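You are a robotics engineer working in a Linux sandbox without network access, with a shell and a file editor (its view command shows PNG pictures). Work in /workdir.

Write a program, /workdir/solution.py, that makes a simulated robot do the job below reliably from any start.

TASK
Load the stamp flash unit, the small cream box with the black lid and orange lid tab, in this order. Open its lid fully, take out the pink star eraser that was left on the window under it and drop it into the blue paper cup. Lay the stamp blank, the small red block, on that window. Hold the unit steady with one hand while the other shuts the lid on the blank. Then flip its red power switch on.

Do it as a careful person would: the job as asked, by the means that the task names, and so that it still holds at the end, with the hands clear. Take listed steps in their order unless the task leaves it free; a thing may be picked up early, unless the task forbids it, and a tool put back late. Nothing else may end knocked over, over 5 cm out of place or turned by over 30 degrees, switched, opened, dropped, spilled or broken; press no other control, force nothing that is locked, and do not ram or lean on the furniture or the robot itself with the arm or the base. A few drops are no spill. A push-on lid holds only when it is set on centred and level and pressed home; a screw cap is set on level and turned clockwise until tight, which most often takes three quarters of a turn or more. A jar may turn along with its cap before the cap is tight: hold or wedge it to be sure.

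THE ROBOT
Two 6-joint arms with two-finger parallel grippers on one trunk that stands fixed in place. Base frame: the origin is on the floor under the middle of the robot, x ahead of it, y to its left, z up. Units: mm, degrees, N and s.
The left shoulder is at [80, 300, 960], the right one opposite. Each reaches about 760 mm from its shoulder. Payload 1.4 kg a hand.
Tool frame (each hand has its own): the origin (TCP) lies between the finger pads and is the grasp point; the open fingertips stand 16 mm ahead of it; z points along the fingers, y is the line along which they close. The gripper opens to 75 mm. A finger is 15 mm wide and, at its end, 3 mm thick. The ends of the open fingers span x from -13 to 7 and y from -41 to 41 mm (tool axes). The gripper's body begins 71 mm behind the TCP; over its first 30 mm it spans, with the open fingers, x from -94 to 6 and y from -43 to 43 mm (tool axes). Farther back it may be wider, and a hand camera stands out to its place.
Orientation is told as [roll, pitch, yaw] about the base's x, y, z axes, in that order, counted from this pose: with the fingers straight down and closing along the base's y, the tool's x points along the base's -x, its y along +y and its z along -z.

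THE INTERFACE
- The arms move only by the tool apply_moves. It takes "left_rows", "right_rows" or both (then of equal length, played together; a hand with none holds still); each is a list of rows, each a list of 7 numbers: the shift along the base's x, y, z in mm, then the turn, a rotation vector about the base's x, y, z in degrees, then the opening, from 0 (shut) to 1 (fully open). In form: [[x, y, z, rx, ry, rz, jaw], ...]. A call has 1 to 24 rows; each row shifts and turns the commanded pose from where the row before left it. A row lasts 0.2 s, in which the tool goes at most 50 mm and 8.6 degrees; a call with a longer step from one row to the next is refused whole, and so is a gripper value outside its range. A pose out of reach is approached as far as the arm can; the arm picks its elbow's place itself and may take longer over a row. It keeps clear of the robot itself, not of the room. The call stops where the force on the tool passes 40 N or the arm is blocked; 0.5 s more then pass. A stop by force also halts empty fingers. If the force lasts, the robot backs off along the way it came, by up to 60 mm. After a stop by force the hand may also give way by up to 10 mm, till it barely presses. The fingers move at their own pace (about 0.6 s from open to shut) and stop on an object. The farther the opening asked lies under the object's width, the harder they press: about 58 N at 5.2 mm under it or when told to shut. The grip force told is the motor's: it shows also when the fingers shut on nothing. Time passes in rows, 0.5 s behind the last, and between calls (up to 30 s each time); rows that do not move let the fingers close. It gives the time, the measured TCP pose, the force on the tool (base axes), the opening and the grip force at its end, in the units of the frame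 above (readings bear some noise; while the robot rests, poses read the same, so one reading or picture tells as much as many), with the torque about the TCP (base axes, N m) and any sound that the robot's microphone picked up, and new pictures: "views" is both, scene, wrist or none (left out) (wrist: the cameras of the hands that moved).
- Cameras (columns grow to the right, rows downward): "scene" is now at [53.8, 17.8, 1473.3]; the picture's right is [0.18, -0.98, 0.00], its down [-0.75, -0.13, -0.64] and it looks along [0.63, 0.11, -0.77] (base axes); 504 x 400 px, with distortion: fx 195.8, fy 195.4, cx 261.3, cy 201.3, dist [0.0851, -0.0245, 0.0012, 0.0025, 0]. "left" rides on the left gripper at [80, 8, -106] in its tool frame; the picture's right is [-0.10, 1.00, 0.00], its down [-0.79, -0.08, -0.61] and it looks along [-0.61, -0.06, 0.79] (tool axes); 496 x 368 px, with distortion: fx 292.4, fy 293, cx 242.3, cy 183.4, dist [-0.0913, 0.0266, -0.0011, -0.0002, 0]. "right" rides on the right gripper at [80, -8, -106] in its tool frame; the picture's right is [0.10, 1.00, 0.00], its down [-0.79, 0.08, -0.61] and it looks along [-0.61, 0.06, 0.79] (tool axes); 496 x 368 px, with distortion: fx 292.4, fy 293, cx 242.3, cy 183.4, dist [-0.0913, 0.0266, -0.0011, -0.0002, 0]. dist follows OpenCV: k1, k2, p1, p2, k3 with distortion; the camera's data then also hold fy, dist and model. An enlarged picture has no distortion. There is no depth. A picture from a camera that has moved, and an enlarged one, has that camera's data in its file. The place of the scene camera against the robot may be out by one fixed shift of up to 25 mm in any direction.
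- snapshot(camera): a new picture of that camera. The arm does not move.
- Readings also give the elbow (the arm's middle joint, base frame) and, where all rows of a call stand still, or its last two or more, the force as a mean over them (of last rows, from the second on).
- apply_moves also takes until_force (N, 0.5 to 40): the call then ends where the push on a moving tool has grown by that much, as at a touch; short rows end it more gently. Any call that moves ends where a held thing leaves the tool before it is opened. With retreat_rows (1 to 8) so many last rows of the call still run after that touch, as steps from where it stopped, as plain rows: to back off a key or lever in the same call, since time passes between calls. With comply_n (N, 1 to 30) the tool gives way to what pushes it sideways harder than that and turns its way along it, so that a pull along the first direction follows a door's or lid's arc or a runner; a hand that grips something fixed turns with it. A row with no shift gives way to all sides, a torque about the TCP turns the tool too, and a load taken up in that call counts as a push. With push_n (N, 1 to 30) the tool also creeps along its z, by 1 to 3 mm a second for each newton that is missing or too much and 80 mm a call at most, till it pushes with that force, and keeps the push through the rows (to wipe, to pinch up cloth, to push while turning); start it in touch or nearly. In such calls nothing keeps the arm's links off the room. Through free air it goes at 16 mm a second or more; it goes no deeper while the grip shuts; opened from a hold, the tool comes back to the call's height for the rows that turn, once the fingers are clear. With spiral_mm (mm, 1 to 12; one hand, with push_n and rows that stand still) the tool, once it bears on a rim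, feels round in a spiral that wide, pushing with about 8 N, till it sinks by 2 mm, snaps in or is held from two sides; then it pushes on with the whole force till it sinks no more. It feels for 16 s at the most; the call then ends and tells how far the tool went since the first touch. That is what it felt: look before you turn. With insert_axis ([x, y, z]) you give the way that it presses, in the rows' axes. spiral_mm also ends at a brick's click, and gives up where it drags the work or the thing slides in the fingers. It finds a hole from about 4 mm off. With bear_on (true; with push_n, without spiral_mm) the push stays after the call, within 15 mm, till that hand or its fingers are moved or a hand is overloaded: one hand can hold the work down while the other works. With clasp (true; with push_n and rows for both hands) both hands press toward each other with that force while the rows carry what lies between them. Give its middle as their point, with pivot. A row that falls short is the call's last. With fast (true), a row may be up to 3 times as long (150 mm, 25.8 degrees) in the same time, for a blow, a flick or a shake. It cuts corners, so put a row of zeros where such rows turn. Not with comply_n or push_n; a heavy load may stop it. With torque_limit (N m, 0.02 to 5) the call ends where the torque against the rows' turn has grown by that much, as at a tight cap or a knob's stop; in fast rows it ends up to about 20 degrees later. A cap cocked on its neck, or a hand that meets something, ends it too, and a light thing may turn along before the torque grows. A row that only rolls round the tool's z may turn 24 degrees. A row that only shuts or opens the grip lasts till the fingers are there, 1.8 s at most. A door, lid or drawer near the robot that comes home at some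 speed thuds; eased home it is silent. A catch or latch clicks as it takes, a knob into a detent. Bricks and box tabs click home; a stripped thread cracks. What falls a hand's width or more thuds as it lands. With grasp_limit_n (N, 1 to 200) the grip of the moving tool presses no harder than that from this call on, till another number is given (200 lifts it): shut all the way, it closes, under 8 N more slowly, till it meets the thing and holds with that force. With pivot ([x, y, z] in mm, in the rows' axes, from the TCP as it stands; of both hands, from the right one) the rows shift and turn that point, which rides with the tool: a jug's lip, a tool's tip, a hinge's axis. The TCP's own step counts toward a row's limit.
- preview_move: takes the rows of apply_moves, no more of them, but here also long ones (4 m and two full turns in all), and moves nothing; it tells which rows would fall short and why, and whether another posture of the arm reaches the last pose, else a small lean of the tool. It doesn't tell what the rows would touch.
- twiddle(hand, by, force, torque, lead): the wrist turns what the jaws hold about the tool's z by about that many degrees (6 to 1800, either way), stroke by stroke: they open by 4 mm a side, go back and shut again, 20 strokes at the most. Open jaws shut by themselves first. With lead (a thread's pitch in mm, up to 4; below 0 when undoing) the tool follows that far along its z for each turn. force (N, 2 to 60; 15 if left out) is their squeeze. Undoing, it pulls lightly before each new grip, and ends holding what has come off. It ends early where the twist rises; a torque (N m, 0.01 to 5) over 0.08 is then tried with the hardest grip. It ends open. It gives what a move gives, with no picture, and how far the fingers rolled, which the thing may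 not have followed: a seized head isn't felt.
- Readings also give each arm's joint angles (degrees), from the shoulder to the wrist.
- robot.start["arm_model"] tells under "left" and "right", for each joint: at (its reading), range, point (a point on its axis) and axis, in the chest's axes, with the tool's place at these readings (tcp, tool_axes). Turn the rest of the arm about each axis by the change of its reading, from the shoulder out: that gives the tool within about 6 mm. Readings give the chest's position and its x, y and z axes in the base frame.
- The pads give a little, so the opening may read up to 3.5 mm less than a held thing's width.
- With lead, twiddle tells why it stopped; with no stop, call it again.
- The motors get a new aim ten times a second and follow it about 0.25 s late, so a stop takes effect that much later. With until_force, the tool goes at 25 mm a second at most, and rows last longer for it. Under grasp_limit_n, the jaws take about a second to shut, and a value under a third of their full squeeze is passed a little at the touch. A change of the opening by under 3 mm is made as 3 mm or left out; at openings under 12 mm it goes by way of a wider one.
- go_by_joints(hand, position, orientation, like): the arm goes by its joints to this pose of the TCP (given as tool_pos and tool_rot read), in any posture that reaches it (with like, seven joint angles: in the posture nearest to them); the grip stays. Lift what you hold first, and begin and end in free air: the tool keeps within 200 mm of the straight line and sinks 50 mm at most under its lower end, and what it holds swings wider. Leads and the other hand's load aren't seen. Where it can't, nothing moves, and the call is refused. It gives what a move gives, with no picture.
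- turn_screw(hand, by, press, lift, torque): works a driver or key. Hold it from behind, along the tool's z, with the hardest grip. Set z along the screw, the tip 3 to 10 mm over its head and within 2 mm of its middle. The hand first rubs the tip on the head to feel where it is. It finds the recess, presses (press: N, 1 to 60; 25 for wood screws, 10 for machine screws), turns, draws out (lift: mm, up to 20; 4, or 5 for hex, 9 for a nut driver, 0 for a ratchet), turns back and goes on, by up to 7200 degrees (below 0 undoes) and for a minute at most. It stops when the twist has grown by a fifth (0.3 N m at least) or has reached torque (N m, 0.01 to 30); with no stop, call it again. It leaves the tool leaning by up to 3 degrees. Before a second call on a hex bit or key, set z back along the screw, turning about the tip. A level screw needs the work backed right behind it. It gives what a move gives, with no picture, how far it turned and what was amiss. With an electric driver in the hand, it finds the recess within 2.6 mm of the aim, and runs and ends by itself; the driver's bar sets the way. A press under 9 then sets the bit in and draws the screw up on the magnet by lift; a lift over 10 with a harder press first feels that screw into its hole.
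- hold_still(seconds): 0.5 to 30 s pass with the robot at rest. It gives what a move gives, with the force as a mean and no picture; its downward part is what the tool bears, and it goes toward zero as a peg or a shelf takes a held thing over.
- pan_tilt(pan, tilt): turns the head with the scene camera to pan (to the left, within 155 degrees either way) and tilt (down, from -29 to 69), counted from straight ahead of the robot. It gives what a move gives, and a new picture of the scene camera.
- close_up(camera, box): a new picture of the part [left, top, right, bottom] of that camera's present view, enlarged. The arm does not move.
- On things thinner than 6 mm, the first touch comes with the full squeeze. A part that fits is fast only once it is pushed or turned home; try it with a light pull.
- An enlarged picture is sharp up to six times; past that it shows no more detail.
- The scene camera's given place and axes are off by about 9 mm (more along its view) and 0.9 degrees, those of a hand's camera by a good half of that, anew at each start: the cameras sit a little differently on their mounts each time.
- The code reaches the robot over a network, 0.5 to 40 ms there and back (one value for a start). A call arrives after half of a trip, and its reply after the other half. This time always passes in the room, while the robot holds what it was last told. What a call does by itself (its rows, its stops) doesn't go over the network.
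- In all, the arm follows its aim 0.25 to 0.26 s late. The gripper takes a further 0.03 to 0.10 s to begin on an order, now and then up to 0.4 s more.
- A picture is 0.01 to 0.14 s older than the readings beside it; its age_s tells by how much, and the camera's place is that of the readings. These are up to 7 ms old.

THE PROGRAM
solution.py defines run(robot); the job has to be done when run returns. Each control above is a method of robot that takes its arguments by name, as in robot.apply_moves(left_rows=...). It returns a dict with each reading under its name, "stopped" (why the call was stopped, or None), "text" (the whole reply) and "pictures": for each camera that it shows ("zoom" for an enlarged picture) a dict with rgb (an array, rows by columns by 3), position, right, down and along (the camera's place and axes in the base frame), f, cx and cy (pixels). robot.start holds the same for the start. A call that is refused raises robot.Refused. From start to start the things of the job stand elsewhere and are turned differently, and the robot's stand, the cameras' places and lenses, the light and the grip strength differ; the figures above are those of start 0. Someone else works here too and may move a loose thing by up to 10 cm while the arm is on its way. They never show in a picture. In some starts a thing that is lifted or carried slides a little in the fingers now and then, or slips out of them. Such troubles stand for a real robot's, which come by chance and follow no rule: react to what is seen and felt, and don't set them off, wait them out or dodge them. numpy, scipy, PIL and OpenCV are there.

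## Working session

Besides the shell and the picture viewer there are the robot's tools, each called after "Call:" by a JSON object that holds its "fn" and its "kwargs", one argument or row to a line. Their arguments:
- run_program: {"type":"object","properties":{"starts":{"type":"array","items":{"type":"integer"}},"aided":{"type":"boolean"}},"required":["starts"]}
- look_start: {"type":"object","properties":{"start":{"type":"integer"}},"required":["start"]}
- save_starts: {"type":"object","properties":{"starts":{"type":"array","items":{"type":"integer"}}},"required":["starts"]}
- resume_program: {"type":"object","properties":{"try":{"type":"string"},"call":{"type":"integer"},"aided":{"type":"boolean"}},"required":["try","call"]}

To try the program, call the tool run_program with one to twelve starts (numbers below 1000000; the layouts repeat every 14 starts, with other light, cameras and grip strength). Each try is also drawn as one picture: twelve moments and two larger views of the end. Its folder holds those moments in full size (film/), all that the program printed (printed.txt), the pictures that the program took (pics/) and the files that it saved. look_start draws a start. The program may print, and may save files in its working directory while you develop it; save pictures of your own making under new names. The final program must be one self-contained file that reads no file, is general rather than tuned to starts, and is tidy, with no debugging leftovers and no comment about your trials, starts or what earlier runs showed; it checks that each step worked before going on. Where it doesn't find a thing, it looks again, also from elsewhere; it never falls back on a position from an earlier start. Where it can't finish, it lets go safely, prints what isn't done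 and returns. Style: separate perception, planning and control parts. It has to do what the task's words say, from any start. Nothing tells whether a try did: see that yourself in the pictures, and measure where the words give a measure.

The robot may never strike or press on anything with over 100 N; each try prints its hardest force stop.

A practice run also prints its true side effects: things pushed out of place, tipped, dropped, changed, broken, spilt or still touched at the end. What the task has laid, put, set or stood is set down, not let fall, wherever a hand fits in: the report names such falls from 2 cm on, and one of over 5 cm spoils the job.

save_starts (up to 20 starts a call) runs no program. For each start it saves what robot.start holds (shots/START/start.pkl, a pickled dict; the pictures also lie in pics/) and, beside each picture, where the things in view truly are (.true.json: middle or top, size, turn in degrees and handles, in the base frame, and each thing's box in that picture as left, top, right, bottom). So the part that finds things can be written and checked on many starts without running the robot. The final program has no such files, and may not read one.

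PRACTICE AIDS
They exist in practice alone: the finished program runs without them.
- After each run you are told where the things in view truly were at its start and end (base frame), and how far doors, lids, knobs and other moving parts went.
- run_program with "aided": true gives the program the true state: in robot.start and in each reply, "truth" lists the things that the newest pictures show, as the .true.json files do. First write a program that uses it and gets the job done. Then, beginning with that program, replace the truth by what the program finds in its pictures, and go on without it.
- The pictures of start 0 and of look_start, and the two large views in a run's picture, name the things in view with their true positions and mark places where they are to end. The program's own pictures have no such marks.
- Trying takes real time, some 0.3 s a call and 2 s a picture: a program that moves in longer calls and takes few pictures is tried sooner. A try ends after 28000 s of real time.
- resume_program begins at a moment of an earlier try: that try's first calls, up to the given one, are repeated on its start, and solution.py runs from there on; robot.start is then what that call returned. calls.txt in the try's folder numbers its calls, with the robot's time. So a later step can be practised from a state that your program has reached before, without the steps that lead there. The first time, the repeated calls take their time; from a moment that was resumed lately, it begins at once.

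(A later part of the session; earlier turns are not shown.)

View /tmp/a.png

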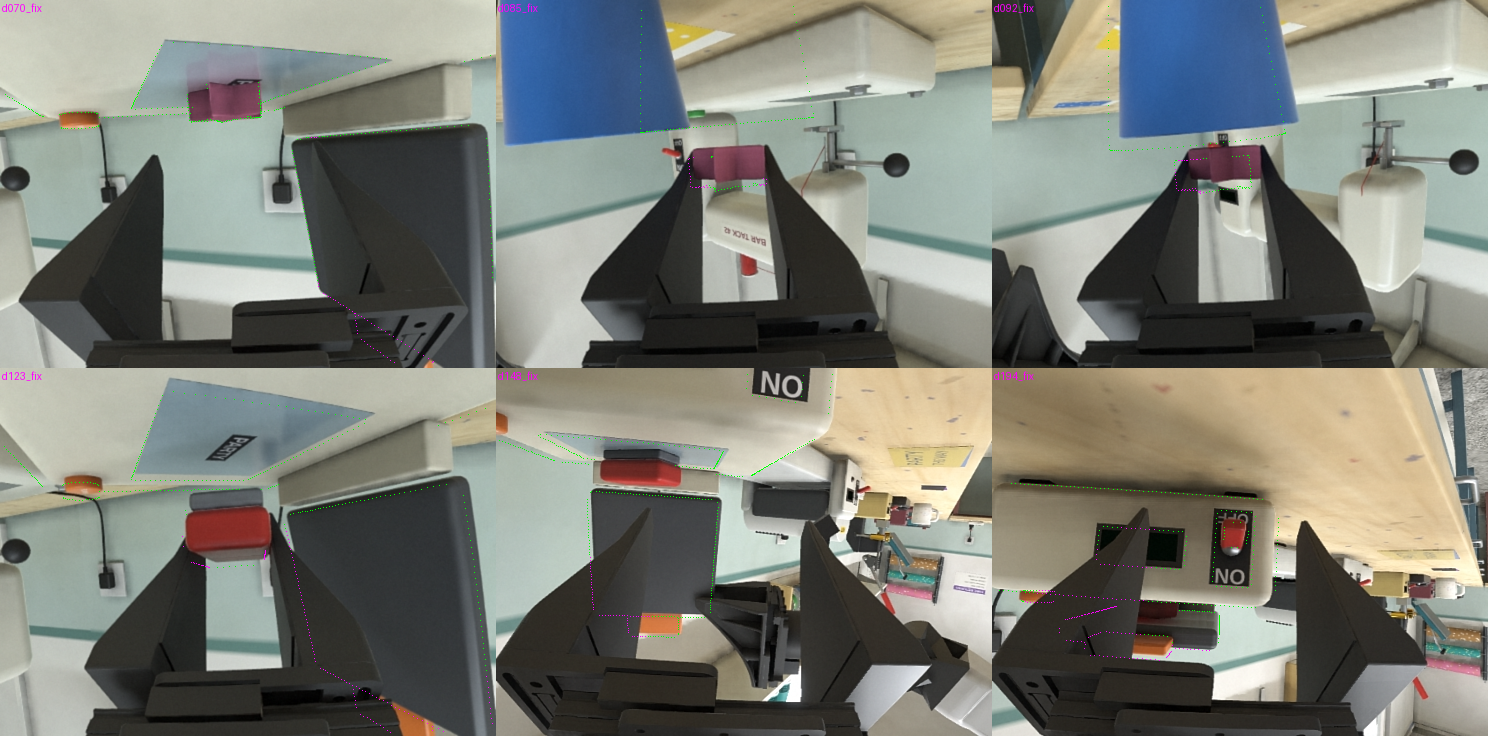

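```bash
cd /workdir; wc -l src/*.py dev/*; cat src/a_geometry.py src/b_shapes.py
```

```text
    90 src/a_geometry.py
   190 src/b_shapes.py
   185 src/c_fitting.py
   148 src/d_finding.py
    54 src/f_arm.py
   228 src/g_planning.py
   249 src/h_control.py
   348 src/i_job.py
    10 dev/an1.py
    69 dev/base.py
     4 dev/build.sh
    12 dev/cal1.py
    24 dev/cal2.py
    48 dev/cal3.py
    45 dev/cal4.py
    19 dev/cal5.py
    49 dev/cal6.py
    33 dev/cal7.py
    33 dev/e1.py
    18 dev/e2.py
    43 dev/e3.py
    13 dev/e4.py
    38 dev/kin.py
    16 dev/lib.py
    13 dev/mont.py
    71 dev/rec.py
    12 dev/t1.py
    30 dev/t2.py
   194 dev/vis.py
  2286 total
"""Loads the stamp flash unit: lid up, eraser into the cup, blank onto the window, lid down, power on.

The scene camera finds the things on the bench. Each hand finds out where it truly is by fitting a model
of the unit to its own camera's picture. Lengths are in mm, angles in degrees.
"""
import copy
import itertools
from collections import namedtuple

import cv2
import numpy as np
from scipy.ndimage import map_coordinates
from scipy.spatial import cKDTree
from scipy.spatial.transform import Rotation

# ======================================================================================================
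# Geometry
# ======================================================================================================

X, Y, Z = np.eye(3)
FINGERS_DOWN = np.diag([-1.0, 1.0, -1.0])
SIDES = {"left": 1, "right": -1}


class Trouble(Exception):
    """A step did not work out."""


def norm(v):
    return np.linalg.norm(v, axis=-1)


def direction(v):
    return v / np.maximum(norm(v), 1e-9)[..., None]


def turn(vector):
    """Rotation matrix of a rotation vector."""
    return cv2.Rodrigues(np.radians(np.asarray(vector, float)))[0]


def turn_between(start, end):
    """Rotation vector that takes one orientation into another."""
    return Rotation.from_matrix(end @ start.T).as_rotvec(degrees=True)


def heading(v):
    return np.degrees(np.arctan2(v[1], v[0]))


def wrap(angle, period=360.0):
    return (angle + period / 2) % period - period / 2


def pointing(azimuth, tilt):
    """Tool orientation with level jaws, the fingers raised from straight down by tilt towards azimuth."""
    return turn(Z * azimuth) @ turn(-Y * tilt) @ FINGERS_DOWN


class Pose:
    """A place p and an orientation R."""

    def __init__(self, p=(0, 0, 0), R=np.eye(3)):
        self.p, self.R = np.array(p, float), np.array(R, float)

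    def __matmul__(self, other):
        return Pose(self.p + self.R @ other.p, self.R @ other.R)

    def at(self, points):
        """Points of this frame, in the outer frame."""
        return np.asarray(points, float) @ self.R.T + self.p

    def local(self, points):
        """Points of the outer frame, in this frame."""
        return (np.asarray(points, float) - self.p) @ self.R

    def inverse(self):
        return Pose(-self.R.T @ self.p, self.R.T)

    def moved(self, shift, rotation=(0, 0, 0)):
        return Pose(self.p + shift, turn(rotation) @ self.R)

    def towards(self, other, share):
        return self.moved((other.p - self.p) * share, turn_between(self.R, other.R) * share)

    @property
    def yaw(self):
        return heading(self.R[:, 0])


# ======================================================================================================
# Shapes of the things. A part's shade names the picture channel in which it stands out.
# ======================================================================================================


class Box:
    """A box with rounded edges."""

    def __init__(self, name, frame, low, high, rounding=0.0, shade=None):
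        low, high = np.array(low, float), np.array(high, float)
        self.name, self.shade, self.rounding = name, shade, rounding
        self.pose, self.half = Pose(frame.at((low + high) / 2), frame.R), (high - low) / 2

    def outline(self, eye, step):
        """Points of the silhouette as seen from eye, with outward normals and tangents (own frame)."""
        core, found = np.maximum(self.half - self.rounding, 0), []
        for k, a, b in itertools.product(range(3), (-1, 1), (-1, 1)):
            i, j = (k + 1) % 3, (k + 2) % 3
            away = np.array([a * eye[i] - core[i], b * eye[j] - core[j]])
            if core[k] < 1.2 or norm(away) <= self.rounding:
                continue
            for side in (-1, 1):
                angle = np.arctan2(away[1], away[0]) + side * np.arccos(self.rounding / norm(away))
                if min(np.cos(angle), np.sin(angle)) < 0:
                    continue
                normal, corner = np.zeros(3), np.zeros(3)
                normal[[i, j]], corner[[i, j]] = (a * np.cos(angle), b * np.sin(angle)), (a * core[i], b * core[j])
                corner, along = corner + self.rounding * normal, np.eye(3)[k] * max(core[k] - 1, 1)
                found.append(along_edge(corner - along, corner + along, normal, step))
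        return found

    def hides(self, eye, points):
        start, ray = self.pose.local(eye), (points - eye) @ self.pose.R + 1e-9
        half = self.half - 0.3 * self.rounding - 0.05
        a, b = (-half - start) / ray, (half - start) / ray
        enter, leave = np.minimum(a, b).max(1), np.maximum(a, b).min(1)
        return (enter < leave) & (enter < 0.999) & (leave > 0)

    def distance(self, points):
        over = np.abs(self.pose.local(points)) - (self.half - self.rounding)
        return norm(np.maximum(over, 0)) + np.minimum(over.max(-1), 0) - self.rounding


class Cone(Box):
    """An upright cylinder or cut-off cone."""

    def __init__(self, name, frame, foot, height, radii, shade=None):
        half = np.array([max(radii), max(radii), 0])
        super().__init__(name, frame, foot - half, foot + half + Z * height, 0.0, shade)
        self.radii = radii

    def outline(self, eye, step):
        angles = np.linspace(0, 2 * np.pi, max(16, int(9 * self.half[0] / step)), endpoint=False)
        out = np.c_[np.cos(angles), np.sin(angles), 0 * angles]
        foot, top = out * self.radii[0] - Z * self.half[2], out * self.radii[1] + Z * self.half[2]
        wall = direction(np.cross(np.cross(Z, out), top - foot))
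        facing, found = ((eye - foot) * wall).sum(1) > 0, []
        for ring, cap_faces in ((foot, eye[2] < -self.half[2]), (top, eye[2] > self.half[2])):
            on = facing != cap_faces
            tangents = np.cross(Z, out[on])
            normals = direction(np.cross(tangents, ring[on] - eye))
            found.append((ring[on], normals * np.sign((normals * ring[on]).sum(1))[:, None], tangents))
        if self.half[2] > 10:
            for k in np.flatnonzero(facing != np.roll(facing, 1)):
                found.append(along_edge((foot[k] + foot[k - 1]) / 2, (top[k] + top[k - 1]) / 2, wall[k], step))
        return found

    def distance(self, points):
        own = self.pose.local(points)
        radius = np.interp(own[..., 2], [-self.half[2], self.half[2]], self.radii)
        over = np.stack([norm(own[..., :2]) - radius, np.abs(own[..., 2]) - self.half[2]], -1)
        return norm(np.maximum(over, 0)) + np.minimum(over.max(-1), 0)


class Star(Box):
    """A flat five-pointed star with one point along its x."""

    def __init__(self, name, frame, outer, inner, height, shade):
        super().__init__(name, frame, (-outer, -outer, 0), (outer, outer, height), 0.0, shade)
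        angles = np.radians(np.arange(10) * 36)
        self.corners = np.c_[np.cos(angles), np.sin(angles), 0 * angles] * np.tile([outer, inner], 5)[:, None]

    def covers(self, own):
        """Whether points of its own frame lie in the star."""
        radius, angle = norm(own[..., :2]), np.abs(wrap(np.arctan2(own[..., 1], own[..., 0]), 0.4 * np.pi))
        outward = np.cross(self.corners[1] - self.corners[0], Z)
        within = radius * (np.cos(angle) * outward[0] + np.sin(angle) * outward[1]) < self.corners[0] @ outward
        return within & (np.abs(own[..., 2]) < self.half[2])

    def outline(self, eye, step):
        up, edges = Z * self.half[2], []
        for a, b in zip(self.corners, np.roll(self.corners, -1, 0)):
            edges += [(a + up, b + up), (a - up, b - up)]
        found = []
        for a, b in edges + [(corner - up, corner + up) for corner in self.corners[::2]]:
            across = direction(np.cross(b - a, a - eye))
            points, normals, tangents = along_edge(a, b, across, step / 2)
            sights = points[:, None] + direction(points - eye)[:, None] * np.arange(-36, 36, 0.7)[:, None]
            ahead, behind = (self.covers(sights + side * across).any(1) for side in (1, -1))
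            on = ahead != behind
            found.append((points[on], (normals * np.where(behind, 1, -1)[:, None])[on], tangents[on]))
        return found

    def hides(self, eye, points):
        own = self.pose.local(points)
        sights = own[:, None] + direction(self.pose.local(eye) - own)[:, None] * np.arange(1, 160, 2.5)[:, None]
        return self.covers(sights).any(1)


class Finger:
    """The outline of one finger as the hand's own camera sees it (tool frame)."""

    name, shade, pose = "finger", "dark", Pose()
    OUTER = [(6.5, 0.6, 16), (6.5, 1.9, 16), (6.5, 2.2, 14), (6.5, 6.5, -10.5), (6.5, 23.6, -52)]
    INNER = [(-8.4, -0.85, 11), (-39.1, 1.1, -22)]
    SHADOW = [(6.5, 0, 16), (6.5, 2, 16), (6.5, 6.5, -11), (6.5, 24, -52), (6.5, 24, -72), (-70, 0, -72),
              (-60, 0, -42), (-6, -1, 14)]

    def __init__(self, side, gap):
        self.place = lambda points: (np.array(points, float) + Y * gap / 2) * [1, side, 1]

    def outline(self, eye, step):
        outer, inside, found = self.place(self.OUTER), self.place((6.5, 1, -20)), []
        for a, b in (outer[0:2], outer[2:4], outer[3:5], self.place(self.INNER)):
            normal = direction(np.cross(b - a, a - eye))
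            found.append(along_edge(a, b, -normal * np.sign(normal @ (inside - a)), step))
        return found

    def hides(self, eye, points):
        return np.zeros(len(points), bool)


def along_edge(a, b, normal, step):
    count = max(2, int(norm(b - a) / step))
    points = a + np.outer((np.arange(count) + 0.5) / count, b - a)
    return points, np.tile(normal, (count, 1)), np.tile(direction(b - a), (count, 1))


# The unit's frame: origin on the bench under its middle, x along the hinge, y to its back.
UNIT_TOP = 80.0
WINDOW = np.array([0.0, 5.0, UNIT_TOP])
WINDOW_HALF = np.array([54.8, 39.7])
TAB = np.array([0.0, -59.0, 120.0])
HINGE = np.array([0.0, 85.0, 110.0])
SWITCH = np.array([-70.0, -90.0, 42.0])
LID_HALF_WIDTH, LID_THICKNESS, LID_OPEN = 64.2, 16.0, 100.0
LEVER_OFF, LEVER_ON = -24.0, 24.0
CUP_RADIUS, CUP_HEIGHT = 37.4, 70.0


def lid_frame(unit, angle):
    return unit @ Pose(HINGE, turn(-X * angle))


def lever_frame(unit, angle):
    return unit @ Pose(SWITCH, turn(-X * angle))


def unit_parts(unit, lid_angle, lever_angle):
    lid, lever = lid_frame(unit, lid_angle), lever_frame(unit, lever_angle)
    return [Box("body", unit, (-100, -90, 5.5), (100, 90, UNIT_TOP), 10, "pale"),
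            Box("lid", lid, (-LID_HALF_WIDTH, -129.5, -6.6), (LID_HALF_WIDTH, 4, 9.5), 4, "dark"),
            Box("tab", lid, (-28.6, -159, -1), (28.6, -130, 10.5), 2, "orange"),
            Box("hinge", unit, (-60, 75, UNIT_TOP), (60, 91, 100), 1),
            Box("window", unit, WINDOW - [*WINDOW_HALF, 0], WINDOW + [*WINDOW_HALF, 0.3], 0, "dark"),
            Cone("button", unit, np.array([70, -64, UNIT_TOP]), 7.2, (10.3, 10.3), "orange"),
            Box("display", unit, (-38.6, -90.8, 33.3), (18.2, -90, 57.7), 0, "dark"),
            Box("plate", unit, (-82.5, -90.5, 17.5), (-57.5, -90, 66.8), 0, "dark"),
            Box("lever", lever, (-7, -27, -2.7), (7, -5, 2.7), 2, "red")]


def blank_parts(frame):
    return [Box("blank", frame, (-26.2, -15.3, 7.5), (26.2, 15.3, 23), 3, "red"),
            Box("blank foot", frame, (-24.3, -13.8, 0), (24.3, 13.8, 8), 1.5, "dark")]


def eraser_parts(frame):
    return [Star("eraser", frame, 18.7, 8.6, 13.5, "pink")]


def cup_parts(frame):
    return [Cone("cup", frame, np.zeros(3), CUP_HEIGHT, (28, CUP_RADIUS), "blue")]


def blinds(parts):
    """The same parts, only hiding what lies behind them."""
    parts = [copy.copy(part) for part in parts]
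    for part in parts:
        part.shade = None
    return parts
```

```bash
cd /workdir; cat src/c_fitting.py src/d_finding.py
```

```text
# ======================================================================================================
# Perception: pictures, and fitting shapes to their edges
# ======================================================================================================


class View:
    """A picture with its camera. free marks the pixels that the robot's own hand leaves open."""

    def __init__(self, picture):
        axes = np.array([picture["right"], picture["down"], picture["along"]], float).T
        self.pose = Pose(picture["position"], Rotation.from_matrix(axes).as_matrix())
        self.rgb = np.asarray(picture["rgb"])
        self.size = np.array(self.rgb.shape[1::-1])
        self.focal = np.array([picture["f"], picture.get("fy", picture["f"])], float)
        self.centre = np.array([picture["cx"], picture["cy"]], float)
        self.distortion = np.array(picture.get("dist", np.zeros(5)), float)
        self.free = np.ones(self.rgb.shape[:2], bool)
        self.channels = {}

    def seen_from(self, pose):
        view = copy.copy(self)
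        view.pose = pose
        return view

    def project(self, points):
        own = self.pose.local(points)
        x, y = (np.clip(own[..., k] / np.maximum(own[..., 2], 1.0), -2, 2) for k in (0, 1))
        k1, k2, p1, p2, _ = self.distortion
        r2 = np.minimum(x * x + y * y, 2.5)
        gain = 1 + k1 * r2 + k2 * r2 * r2
        return np.stack([x * gain + 2 * p1 * x * y + p2 * (r2 + 2 * x * x),
                         y * gain + p1 * (r2 + 2 * y * y) + 2 * p2 * x * y], -1) * self.focal + self.centre

    def rays(self, pixels):
        pixels = (np.asarray(pixels, float) - self.centre) / self.focal
        flat = cv2.undistortPoints(pixels.reshape(-1, 1, 2), np.eye(3), self.distortion).reshape(-1, 2)
        return direction(np.c_[flat, np.ones(len(flat))] @ self.pose.R.T).reshape(pixels.shape[:-1] + (3,))

    def on_level(self, pixels, height):
        """Where the pixels' rays meet the level plane at that height."""
        rays = self.rays(pixels)
        return self.pose.p + rays * ((height - self.pose.p[2]) / np.minimum(rays[..., 2:], -1e-3))

    def shows(self, pixels, border=3):
        inside = ((pixels >= border) & (pixels <= self.size - 1 - border)).all(-1)
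        column, row = np.moveaxis(np.clip(np.round(pixels), 0, self.size - 1).astype(int), -1, 0)
        return inside & self.free[row, column]

    def channel(self, shade, blur):
        """Contrast of logarithms, so that its steps depend little on the light."""
        if (shade, blur) not in self.channels:
            logs = np.log(cv2.GaussianBlur(self.rgb.astype(np.float32), (0, 0), blur) + 25)
            self.channels[shade, blur] = logs @ np.array(SHADES[shade], np.float32)
        return self.channels[shade, blur]

    def sample(self, shade, points):
        """The channel's values where these points appear."""
        pixels = self.project(points)
        return map_coordinates(self.channel(shade, 0.6), [pixels[..., 1], pixels[..., 0]], order=1, mode="nearest")


SHADES = {"dark": (-1 / 3, -1 / 3, -1 / 3), "orange": (1, -0.5, -0.5), "red": (1, -1, 0), "pale": (-2, 0, 2),
          "blue": (-1, 0, 1), "pink": (0.4, -1, 0.6)}


class Outline:
    """Points on the visible silhouettes of some parts, with their pixels and outward picture normals."""

    def __init__(self, view, parts, step):
        found = [(np.zeros((0, 3)), np.zeros(0, int), np.zeros((0, 2)), np.zeros((0, 2)))]
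        for index, part in enumerate(parts):
            edges = part.outline(part.pose.local(view.pose.p), step) if part.shade else []
            if not edges:
                continue
            own, normals, tangents = (np.vstack(a) for a in zip(*edges))
            points = part.pose.at(own)
            pixels = view.project(points)
            across = direction(view.project(part.pose.at(own + tangents)) - pixels)[:, ::-1] * [-1, 1]
            across *= np.sign(((view.project(part.pose.at(own + normals)) - pixels) * across).sum(1))[:, None]
            keep = ((pixels > 3) & (pixels < view.size - 4)).all(1)
            for other in parts:
                if other is not part:
                    keep &= ~other.hides(view.pose.p, points)
            found.append((own[keep], np.full(keep.sum(), index), pixels[keep], across[keep]))
        self.own, self.part, self.pixels, self.normals = (np.concatenate(a) for a in zip(*found))
        self.shades = np.array([str(part.shade) for part in parts])[self.part]
        self.names = np.array([part.name for part in parts])[self.part]

    def reproject(self, view, parts):
        axes, places = (np.array([getattr(part.pose, k) for part in parts])[self.part] for k in "Rp")
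        return view.project(np.einsum("nij,nj->ni", axes, self.own) + places)

    def nearest_edges(self, view, reach, blur):
        """The pixel and the strength of the best edge across each point."""
        steps = np.arange(-reach - 1, reach + 1.01, 0.5)
        probes = self.pixels[:, None] + steps[:, None] * self.normals[:, None]
        profile = np.zeros(probes.shape[:2])
        for shade in np.unique(self.shades):
            on = self.shades == shade
            profile[on] = map_coordinates(view.channel(shade, blur), [probes[on, :, 1], probes[on, :, 0]],
                                          order=1, mode="nearest")
        drop, steps = (profile[:, :-4] - profile[:, 4:]) * max(blur, 1), steps[2:-2]
        drop = np.where((self.shades == "pale")[:, None], np.abs(drop), drop) * view.shows(probes[:, 2:-2], 0)
        best = np.clip((drop * (1 - 0.3 * (steps / reach) ** 2)).argmax(1), 1, len(steps) - 2)
        before, peak, after = (drop[np.arange(len(best)), best + k] for k in (-1, 0, 1))
        offset = steps[best] + 0.5 * np.clip(0.5 * (before - after) / np.minimum(before - 2 * peak + after, -1e-6), -1, 1)
        return self.pixels + self.normals * offset[:, None], peak * (before > 0) * (after > 0)

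    def likely_shifts(self, view, reach, count):
        """The shifts of the whole outline, within reach pixels, that lay it best on the picture's edges."""
        stride = max(1, reach // 20)
        blur, grid, pad = 1.5 * stride, np.arange(-reach, reach + 1, stride), reach + 2
        score, free = np.zeros((len(grid), len(grid))), np.pad(view.free, pad)
        for shade in np.unique(self.shades):
            on = self.shades == shade
            down, right = (np.pad(g, pad) * free * blur * 4 for g in np.gradient(view.channel(shade, blur)))
            for (column, row), (nx, ny) in zip(np.round(self.pixels[on]).astype(int) + pad, self.normals[on]):
                near = np.s_[row - reach:row + reach + 1:stride, column - reach:column + reach + 1:stride]
                drop, askew = -(right[near] * nx + down[near] * ny), np.abs(right[near] * ny - down[near] * nx)
                score += np.clip((0.7 * np.abs(drop) if shade == "pale" else drop) - askew, 0, 0.4)
        for _ in range(count):
            i, j = np.unravel_index(score.argmax(), score.shape)
            score[max(0, i - 4):i + 5, max(0, j - 4):j + 5] = 0
            yield np.array([grid[j], grid[i]], float)


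class Fit:
    """Fits parameters so that the parts' outlines lie on the picture's edges.

    model(x) gives the view and the parts for the parameters x, whose prior mean is zero. spread holds
    their prior standard deviations, or a square root of their covariance.
    """

    STAGES = ((14, 2.5), (10, 2.0), (6, 1.2), (4, 0.8), (3, 0.8))

    def __init__(self, model, spread, reach, step=5.0, guesses=3):
        self.root = np.diag(spread).astype(float) if np.ndim(spread) == 1 else spread
        self.model, self.step = (lambda z: model(self.root @ z)), step
        start = np.zeros(self.root.shape[1])
        self.x, self.covariance, self.score, self.matched = self.root @ start, self.root @ self.root.T, 0.0, {}
        view, parts = self.model(start)
        outline = Outline(view, parts, step)
        if len(outline.part) < 8:
            return
        self.refine(start, [stage for stage in self.STAGES if stage[0] <= reach])
        for shift in outline.likely_shifts(view, reach, guesses):
            weights = np.full(len(outline.part), 0.02)
            self.refine(self.solve(start, outline, outline.pixels + shift, weights, 30)[0],
                        [stage for stage in self.STAGES if stage[0] <= reach])

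    def solve(self, z, outline, targets, weights, slack):
        def misses(at):
            return ((outline.reproject(*self.model(at)) - targets) * outline.normals).sum(1)

        miss, change = misses(z), np.zeros(len(z))
        slopes = np.stack([(misses(z + d) - miss) / 0.01 for d in np.eye(len(z)) * 0.01], 1)
        for scale, power in ((3, 1), (1, 1), (1, 2), (1, 2), (1, 2), (1, 2)):
            trust = weights / (1 + ((miss + slopes @ change) / (slack * scale)) ** 2) ** power
            information = slopes.T @ (slopes * trust[:, None]) + np.eye(len(z))
            change = -np.linalg.solve(information, slopes.T @ (trust * miss) + z)
        return z + change, miss + slopes @ change, information

    def refine(self, z, stages):
        for reach, blur in stages:
            view, parts = self.model(z)
            outline = Outline(view, parts, self.step)
            if len(outline.part) < 8:
                return
            targets, strength = outline.nearest_edges(view, reach, blur)
            weights = np.clip(strength / 0.15, 0, 1) * (strength > 0.03) * np.where(outline.shades == "pale", 0.3, 1)
            z, miss, information = self.solve(z, outline, targets, weights / 4, reach / 3)
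        score = (weights * np.exp(-miss ** 2 / 2)).sum() - 0.25 * z @ z
        if score > self.score:
            self.x, self.score = self.root @ z, score
            self.covariance = self.root @ np.linalg.inv(information) @ self.root.T
            shown, good = view.shows(outline.pixels), (np.abs(miss) < 1.3) & (strength > 0.04)
            self.matched = {name: (good[on].sum(), on.sum()) for name in np.unique(outline.names)
                            for on in [shown & (outline.names == name)]}

    def share(self, *names):
        """The share of these parts' visible outline (of all, if none is named) that lies on edges."""
        counts = [self.matched.get(name, (0, 0)) for name in names or self.matched]
        return sum(c[0] for c in counts) / max(sum(c[1] for c in counts), 4)




# ======================================================================================================
# Perception: finding the things
# ======================================================================================================

WORK_AREA = ((280, 940), (-620, 620))
USUAL_BENCH_HEIGHT = 880.0


class Thing:
    """A loose thing. place lies under its middle on its support; rest tells which of its sides is down."""

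    def __init__(self, name, shape, size, period, rests=(Pose(),)):
        self.name, self.shape, self.size, self.period, self.rests = name, shape, size, period, rests
        self.place, self.rest, self.shade = None, rests[0], shape(Pose())[0].shade

    @property
    def frame(self):
        return self.place @ self.rest

    def shifted(self, x):
        return self.place.moved((x[0], x[1], 0), Z * x[2])

    def parts(self, x=(0, 0, 0)):
        return self.shape(self.shifted(x) @ self.rest)

    def corners(self):
        """The corners of the boxes round its parts, in its own frame."""
        signs = np.array(list(itertools.product((-1, 1), repeat=3)))
        return np.vstack([part.pose.at(signs * part.half) for part in self.shape(Pose())])

    def share(self, fit):
        return fit.share(*(part.name for part in self.shape(Pose())))


class Bench:
    """What is known about the things on the bench."""

    def __init__(self):
        self.unit, self.lid, self.lever = None, 0.0, LEVER_OFF
        self.cup = Thing("cup", cup_parts, 75, 1)
        self.eraser = Thing("eraser", eraser_parts, 30, 72)
        self.blank = Thing("blank", blank_parts, 42, 180,
                           (Pose(), Pose((0, 11.5, 15.3), turn(X * 90)), Pose((0, -11.5, 15.3), turn(X * -90)),
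                            Pose((0, 0, 23), turn(X * 180))))

    def fixture(self, lid=None):
        return unit_parts(self.unit, self.lid if lid is None else lid, self.lever)

    def loose(self, but=None):
        things = (self.cup, self.eraser, self.blank)
        return [part for thing in things if thing.place and thing is not but for part in thing.parts()]

    def obstacles(self, but=None):
        top = Box("bench", Pose(self.unit.p), (-900, -1200, -60), (900, 1200, 0))
        return [top, *self.fixture(), *self.loose(but)]

    def level_under(self, point):
        """The height of the surface under the point: the unit's top or the bench."""
        body = self.fixture()[0]
        return self.unit.p[2] + UNIT_TOP * (np.abs(self.unit.local(point)[:2]) < body.half[:2]).all()


def spots(view, shade, height, size, count):
    """Places on a level plane where a patch of that shade and size stands out, with their contrast."""
    cell, found = 4.0, []
    grid = np.stack(np.meshgrid(*(np.arange(*span, cell) for span in WORK_AREA), [height]), -1)[:, :, 0]
    plan, shown = view.sample(shade, grid), view.shows(view.project(grid))
    contrast = (cv2.GaussianBlur(plan, (0, 0), size / 4 / cell) - cv2.GaussianBlur(plan, (0, 0), size / cell)) * shown
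    while len(found) < count and contrast.max() > 0.06:
        found.append((contrast.max(), grid.reshape(-1, 3)[contrast.argmax()]))
        contrast[norm(grid - found[-1][1]) < 1.2 * size] = 0
    return found


def unit_guesses(view):
    """Poses of the shut unit, likeliest first: an orange patch at a dark square on something pale."""
    lid = [(u, v, TAB[2]) for u in (-50, 0, 50) for v in (-32, 20, 75)]
    rim = [(-85, -40, 75), (-85, 10, 75), (-85, -78, 75), (-40, -82, 75), (85, -30, 75), (85, 20, 75)]

    def likeness(unit):
        dark = np.percentile(view.sample("dark", unit.at(lid)), 20) - np.median(view.sample("dark", unit.at(rim)))
        orange = view.sample("orange", unit.at([TAB]))[0] - np.median(view.sample("orange", unit.at(rim)))
        return min(dark, orange) + 0.2 * dark

    turns = [turn(Z * yaw) for yaw in range(0, 360, 5)]
    guesses = [max((Pose(spot - R @ TAB, R) for R in turns), key=likeness)
               for _, spot in spots(view, "orange", USUAL_BENCH_HEIGHT + TAB[2], 45, 14)]
    return sorted(guesses, key=likeness, reverse=True)[:3]


def fit_unit(view, bench, lid_angles):
    """Updates the unit's place, lid and lever from a picture. Tells whether it matched."""
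    def model(lid, lever):
        return lambda x: (view, unit_parts(bench.unit.moved((x[0], x[1], 0), Z * x[2]), lid + x[3], lever)
                          + blinds(bench.loose()))

    for lid, lever in itertools.product(lid_angles, (bench.lever, -bench.lever)):
        fit = Fit(model(lid, lever), [45, 45, 8, 6], 140)
        if fit.share() > 0.65 and fit.share("lid", "tab") > 0.7 and fit.share("lever") > 0.5:
            bench.unit = bench.unit.moved((fit.x[0], fit.x[1], 0), Z * fit.x[2])
            bench.lid, bench.lever = lid + fit.x[3], lever
            return True
    return False


def fit_thing(view, bench, thing, spot):
    """Looks for the thing near a spot on its support, in every turn and on each side. Tells whether it is there."""
    trial, screens, found = copy.copy(thing), blinds(bench.fixture()), []
    for trial.rest in thing.rests:
        for yaw in range(0, thing.period, 24):
            trial.place = Pose(spot, turn(Z * yaw))
            fit = Fit(lambda x: (view, trial.parts(x) + screens), [12, 12, 15], 40, 3.0, 1)
            found.append((fit.share() - 0.03 * (trial.rest is not thing.rests[0]), trial.shifted(fit.x), trial.rest))
    share, place, rest = max(found, key=lambda entry: entry[0])
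    if share > 0.68:
        thing.place, thing.rest = place, rest
    return share > 0.68


def locate(thing, bench, view, enlarge):
    """Finds a loose thing on the bench or on the unit. enlarge(point, radius) gives a closer picture."""
    middle, candidates = 0.7 * thing.corners()[:, 2].max(), []
    for level in bench.unit.p[2] + np.array([0, UNIT_TOP]):
        for contrast, spot in spots(view, thing.shade, level + middle, thing.size, 10):
            hidden = any(part.hides(view.pose.p, spot[None])[0] for part in bench.fixture())
            if not hidden and abs(bench.level_under(spot) - level) < 1:
                expected = thing.place is not None and norm(spot - thing.place.p) < 50
                candidates.append((contrast + expected, spot))
    for _, spot in sorted(candidates, key=lambda entry: -entry[0])[:5]:
        if fit_thing(enlarge(spot, 60 + thing.size), bench, thing, spot - Z * middle):
            return True
    return False


def pink_in_cup(view, cup):
    """Whether something much redder than the cup shows through its mouth."""
    grid = np.stack(np.meshgrid(np.arange(-40, 41), np.arange(-40, 41), [CUP_HEIGHT]), -1).reshape(-1, 3)
    mouth = cup.place.at(grid[norm(grid[:, :2]) < CUP_RADIUS - 3])
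    redness = view.sample("red", mouth[view.shows(view.project(mouth))])
    return len(redness) > 500 and (redness > np.percentile(redness, 25) + 0.4).sum() > 30


def on_window(bench, thing):
    """Whether the thing lies wholly on the window."""
    corners = bench.unit.local(thing.frame.at(thing.corners())) - WINDOW
    return abs(corners[:, 2].min()) < 3 and (np.abs(corners[:, :2]) < WINDOW_HALF).all()
```

```bash
cd /workdir; cat src/f_arm.py src/g_planning.py
```

```text
class Arm:
    """The kinematics of one arm."""

    JOINTS = [0, 1, 3, 4, 5, 6]
    STIFFNESS = np.array([1400, 1400, 1400, 350, 250, 250])  # N mm a degree

    def __init__(self, start, side):
        model = start["arm_model"][side]
        chest = Pose(start["chest position"], np.array(start["chest axes"], float).T)
        self.home, self.limits = np.array(model["at"])[self.JOINTS], np.array(model["range"])[self.JOINTS]
        self.points = chest.at(np.array(model["point"])[self.JOINTS])
        self.axes = direction(np.array(model["axis"])[self.JOINTS] @ chest.R.T)
        self.tool = chest @ Pose(model["tcp"], Rotation.from_matrix(np.array(model["tool_axes"]).T).as_matrix())

    def chain(self, joints):
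        """The tool's pose, and a point on each joint's axis with that axis."""
        R, p, points, axes = np.eye(3), np.zeros(3), [], []
        for point, axis, angle in zip(self.points, self.axes, joints - self.home):
            points.append(R @ point + p)
            axes.append(R @ axis)
            step = turn(axis * angle)
            R, p = R @ step, p + R @ (point - step @ point)
        return Pose(p, R) @ self.tool, np.array(points), np.array(axes)

    def forward(self, joints):
        return self.chain(joints)[0]

    def azimuth(self, point):
        """The heading of the arm's plane when the tool is at that point."""
        return heading(np.asarray(point) - self.points[0])

    def give(self, joints, force):
        """How far the soft joints have to be commanded beyond their place for the tool to exert a force."""
        pose, points, axes = self.chain(joints)
        return np.cross(axes, pose.p - points) @ force / self.STIFFNESS

    def seed(self, goal):
        return np.array([self.azimuth(goal.p) * self.axes[0, 2], 35, 60, 35, 90, 0])

    def inverse(self, goal, seed):
        """Joint angles for the goal, near the seed, and by how much they miss it (mm)."""
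        joints = np.array(seed, float)
        for _ in range(40):
            pose, points, axes = self.chain(joints)
            miss = np.r_[goal.p - pose.p, 200 * np.radians(turn_between(pose.R, goal.R))]
            if norm(miss) < 0.1:
                break
            slopes = np.r_[np.cross(axes, pose.p - points).T, 200 * axes.T]
            step = np.degrees(np.linalg.solve(slopes.T @ slopes + 25 * np.eye(6), slopes.T @ miss))
            joints = joints + step * min(1, 20 / np.abs(step).max())
            joints[2] = max(joints[2], 19)
        return joints, norm(miss)




FULL_GAP = 75.0
FINGERTIP = np.array([6.5, 0.0, 16.0])
FORK_RADIUS, FORK_DEPTH, FORK_GAP = 110.0, 17.0, 30.0
SUPPORTS = ("bench", "body", "window")
Grasp = namedtuple("Grasp", "hand pose width release_tilt")


def hand_points(side, gap):
    """Points on the hull of the fingers, the gripper's body, the wrist and the camera (tool frame)."""
    def line(*corners):
        corners = np.array(corners, float)
        return np.vstack([np.linspace(a, b, int(norm(b - a) / 10) + 2) for a, b in zip(corners, corners[1:])])

    def block(low, high):
        grid = np.stack(np.meshgrid(*(np.linspace(a, b, int((b - a) / 22) + 2) for a, b in zip(low, high))), -1)
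        return grid[(np.isclose(grid, low) | np.isclose(grid, high)).any(-1)]

    finger = np.vstack([line((6.5, 24, -72), (6.5, 24, -52), (6.5, 6.5, -10.5), (6.5, 2, 16), (-8.4, 2, 13),
                             (-60, 2, -42), (-70, 2, -72)), line((6.5, 0, 16), (6.5, 0, -72))]) + Y * gap / 2
    camera = np.array([88, 9 * SIDES[side], -117])
    return np.vstack([finger, finger * [1, -1, 1], block((-94, -43, -101), (6, 43, -71)),
                      block((-80, -36, -210), (-8, 36, -123)), block(camera - 14, camera + 14),
                      line((6, 0, -125), camera - Z * 8)])


class Sweep:
    """The room that a moving hand takes up, with a margin."""

    name = "hand"

    def __init__(self, points, margin):
        self.tree, self.margin = cKDTree(points), margin

    def distance(self, points):
        return self.tree.query(points)[0] - self.margin


def clearance(points, pose, obstacles, touching=()):
    """The least distance to the obstacles. The fingers' ends may come near the parts named in touching."""
    placed, behind = pose.at(points), points[:, 2] < -45
    return min((part.distance(placed[behind] if part.name in touching else placed).min() for part in obstacles),
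               default=1000.0)


def effort(hand, pose, points, obstacles, touching=()):
    """How awkward a pose is, from the arm's stretch and the room round the hand; infinite if impossible."""
    room = clearance(points, pose, obstacles, touching)
    joints = hand.joints_for(pose, margin=4) if room > 1 else None
    if joints is None:
        return np.inf
    return max(0, 48 - joints[2]) ** 2 / 25 + max(0, 16 - room) ** 2 / 8


def cheapest(options, what):
    cost, choice = min(options, key=lambda option: option[0], default=(np.inf, None))
    if not np.isfinite(cost):
        raise Trouble(f"found no way to {what}")
    return choice


def tilt_of(pose):
    return np.degrees(np.arccos(-pose.R[2, 2]))


def tip_pose(point, azimuth, tilt):
    """The tool pose that puts the fingers' lowest corner at the point."""
    R = pointing(azimuth, tilt)
    return Pose(point - R @ FINGERTIP, R)


def grip_pose(point, azimuth, tilt):
    """The tool pose whose pads are centred just above the point."""
    return tip_pose(point + turn(Z * azimuth) @ X * np.clip(0.3 * (tilt - 36), -5, 12), azimuth, tilt)


def hover(pose, height=42.0):
    return pose.moved(Z * height - 0.35 * height * pose.R[:, 2] * [1, 1, 0])


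def plan_route(hand, goal, points, obstacles):
    """Motor angles to the goal; the arm is raised at the shoulder as far as it takes to pass the obstacles."""
    start, end = hand.aim, hand.joints_for(goal, margin=0)
    if end is None:
        raise Trouble(f"the {hand.side} hand cannot reach {np.round(goal.p)}")

    def room(joints):
        return clearance(points, hand.pose_at(joints), obstacles)

    needed, up = min(20, room(start) - 2, room(end) - 2), np.array([0, -1, 0, 0, 0, 0])
    for first, last in sorted(itertools.product((0, 2.5, 5, 8, 12, 17, 23), repeat=2), key=sum):
        route = [start, start + up * first, end + up * last, end]
        if all(room(joints) > needed for a, b in zip(route, route[1:])
               for joints in np.linspace(a, b, int(np.abs(b - a).max() / 2.5) + 2)):
            return route[1:]
    raise Trouble(f"found no free way for the {hand.side} hand")


def plan_outlook(hand, bench):
    """A pose well clear of the unit from which the hand's camera sees it."""
    azimuth, points = hand.arm.azimuth(bench.unit.p), hand_points(hand.side, FULL_GAP)
    spot = bench.unit.p + turn(Z * azimuth) @ [-165, 0, 175]
    poses = ((tilt, Pose(spot, pointing(azimuth, tilt))) for tilt in range(35, 71, 5))
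    return cheapest(((effort(hand, pose, points, bench.obstacles()) + tilt / 2, pose) for tilt, pose in poses),
                    "look at the unit")


def plan_peek(hand, bench, target, elevation):
    """A pose from which the hand's camera looks down on the target at that angle."""
    azimuth, points, options = hand.arm.azimuth(target), hand_points(hand.side, FULL_GAP), []
    eye = target + turn(Z * azimuth) @ turn(Y * elevation) @ [-270, 0, 0]
    for tilt, roll in itertools.product(range(10, 66, 10), range(-105, 106, 35)):
        R = pointing(azimuth, tilt) @ turn(Z * roll)
        pose = Pose(eye - R @ hand.mount.p, R)
        right, down, along = (pose @ hand.mount).local(target)
        if abs(right) < 0.7 * along and -0.5 * along < down < -0.1 * along:
            options.append((effort(hand, pose, points, bench.obstacles()) + abs(roll) / 30, pose))
    return cheapest(options, "look from above")


def plan_fork(hands, bench):
    """The hand that swings the lid, and which side edge of the lid (-1 or 1) it takes between its fingers."""
    def cost(hand, edge):
        points = hand_points(hand.side, FORK_GAP)
        return sum(effort(hand, fork_pose(hand, bench.unit, edge, angle, depth), points, bench.obstacles()[:1])
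                   for angle in (0, 50, LID_OPEN + 5) for depth in (-45, FORK_DEPTH))

    return cheapest(((cost(hand, edge), (hand, edge)) for hand in hands for edge in (-1, 1)), "reach the lid")


def fork_pose(hand, unit, edge, angle, depth):
    """The fingers astride a side edge of the lid, dipping a little so that the lower one clears the body."""
    lid = lid_frame(unit, angle)
    point = lid.at((edge * (LID_HALF_WIDTH - depth + 8), -FORK_RADIUS, 1.5))
    R = lid.R @ np.array([Y, -edge * Z, -edge * X]).T
    swerve = np.clip(wrap(hand.arm.azimuth(point) - heading(R[:, 2])), -12, 12) * np.sin(np.radians(angle))
    R = turn(Z * swerve) @ turn(-edge * unit.R[:, 1] * 12 * np.cos(np.radians(angle))) @ R
    return Pose(point - R[:, 2] * 8, R)


def fork_angle(unit, pose):
    """The angle round the hinge at which the fingers' ends stand."""
    _, back, up = unit.local(pose.at(Z * 8)) - HINGE
    return np.degrees(np.arctan2(up, -back) - 1.5 / FORK_RADIUS)


def plan_hold(hand, bench, other, edge):
    """Where the shut fingers bear on the unit's top, clear of the swinging lid and of the other hand."""
    angles, fork = np.arange(-4, 70, 6), hand_points(other.side, FORK_GAP + 10)
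    swept = [fork_pose(other, bench.unit, edge, a, d).at(fork) for a in angles for d in (-45, -15, FORK_DEPTH)]
    obstacles = [*bench.obstacles(), Sweep(np.vstack(swept), 12),
                 *(part for angle in angles[1:8] for part in bench.fixture(angle)[1:3])]
    points, options = hand_points(hand.side, 0), []
    for u, swerve, tilt in itertools.product((-70, -62, -54, -48), range(-15, 46, 10), range(40, 76, 5)):
        spot = bench.unit.at((u, -73, UNIT_TOP))
        pose = tip_pose(spot, hand.arm.azimuth(spot) + swerve * -SIDES[hand.side], tilt)
        options.append((effort(hand, pose, points, obstacles, SUPPORTS) + (swerve / 25) ** 2 + tilt / 15, pose))
    return cheapest(options, "hold the unit")


def plan_pinch(hands, bench):
    """The hand and pose that take the lever by its sides."""
    spot, options = bench.unit.at(SWITCH + [0, -15, -20]), []
    obstacles = [part for part in bench.obstacles() if part.name not in ("lever", "plate", "display")]
    for hand, swerve, tilt in itertools.product(hands, range(-24, 25, 6), range(40, 61, 5)):
        pose = tip_pose(spot, bench.unit.yaw + 90 + swerve, tilt)
        cost = sum(effort(hand, at, hand_points(hand.side, 36), obstacles, SUPPORTS) for at in (pose, pinch_lead_in(pose)))
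        options.append((cost + (swerve / 8) ** 2 + ((tilt - 50) / 5) ** 2, (hand, pose)))
    return cheapest(options, "reach the switch")


def pinch_lead_in(pose):
    return pose.moved(Z * 28 - 32 * direction(pose.R[:, 2] * [1, 1, 0]))


def grips(thing):
    """The headings from which a hand can take the thing, with the width between the jaws."""
    if thing.name == "eraser":
        return [(thing.place.yaw + 90 + 36 * k, 34.0) for k in range(10)]
    extent = np.ptp(thing.rest.at(thing.corners()), axis=0)
    return [(thing.place.yaw + 90 * k, extent[1 - k % 2]) for k in range(4)]


def open_gap(width):
    return min(width + 26, FULL_GAP)


def plan_grasp(hands, bench, thing, target):
    """The hand and grasp with which the thing can be taken and let go just above the target."""
    obstacles, options, tilts = bench.obstacles(but=thing), [], np.arange(20, 86, 5)
    spot = thing.place.p + Z * (2 if thing is bench.eraser else 5)
    for hand in hands:
        points = hand_points(hand.side, 60)
        releases = [grip_pose(target + Z * 6, hand.arm.azimuth(target), tilt) for tilt in tilts]
        arrival = np.array([effort(hand, pose, points, obstacles, (*SUPPORTS, "cup")) for pose in releases])
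        for azimuth, width in grips(thing) if np.isfinite(arrival).any() else ():
            swerve, points = wrap(azimuth - hand.arm.azimuth(spot)), hand_points(hand.side, open_gap(width))
            for tilt in tilts if abs(swerve) < 62 else ():
                pose, ends = grip_pose(spot, azimuth, tilt), arrival + ((tilts - tilt) / 9) ** 2
                cost = effort(hand, pose, points, obstacles, SUPPORTS) + ends.min()
                if np.isfinite(cost):
                    cost += effort(hand, hover(pose), points, obstacles) / 2 + (swerve / 25) ** 2 + width / 15
                    options.append((cost + ((tilt - 40) / 15) ** 2, Grasp(hand, pose, width, tilts[ends.argmin()])))
    return cheapest(options, f"take the {thing.name} there")


def release_pose(hand, thing, hold, target, tilt):
    """The tool pose that has the held thing's middle above the target and its lowest corner level with it."""
    R = pointing(hand.arm.azimuth(target), tilt)
    corners = Pose(R=R).at(hold.at(thing.corners()))
    return Pose(target - [*corners[:, :2].mean(0), corners[:, 2].min()], R)


def drop_pose(hand, bench, thing, hold, tilt):
    """The lowest tool pose above the cup's rim that leaves the hand room, tilted about as wished."""
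    points, obstacles, options = hand_points(hand.side, 60), bench.obstacles(but=thing), []
    for height, change in itertools.product(range(10, 51, 8), range(-10, 31, 5)):
        pose = release_pose(hand, thing, hold, bench.cup.place.at(Z * (CUP_HEIGHT + height)), tilt + change)
        options.append((effort(hand, pose, points, obstacles) + height / 2 + (change / 9) ** 2, pose))
    return cheapest(options, "reach the cup")


def can_carry(hands, bench, thing, target):
    try:
        return bool(plan_grasp(hands, bench, thing, target))
    except Trouble:
        return False
```

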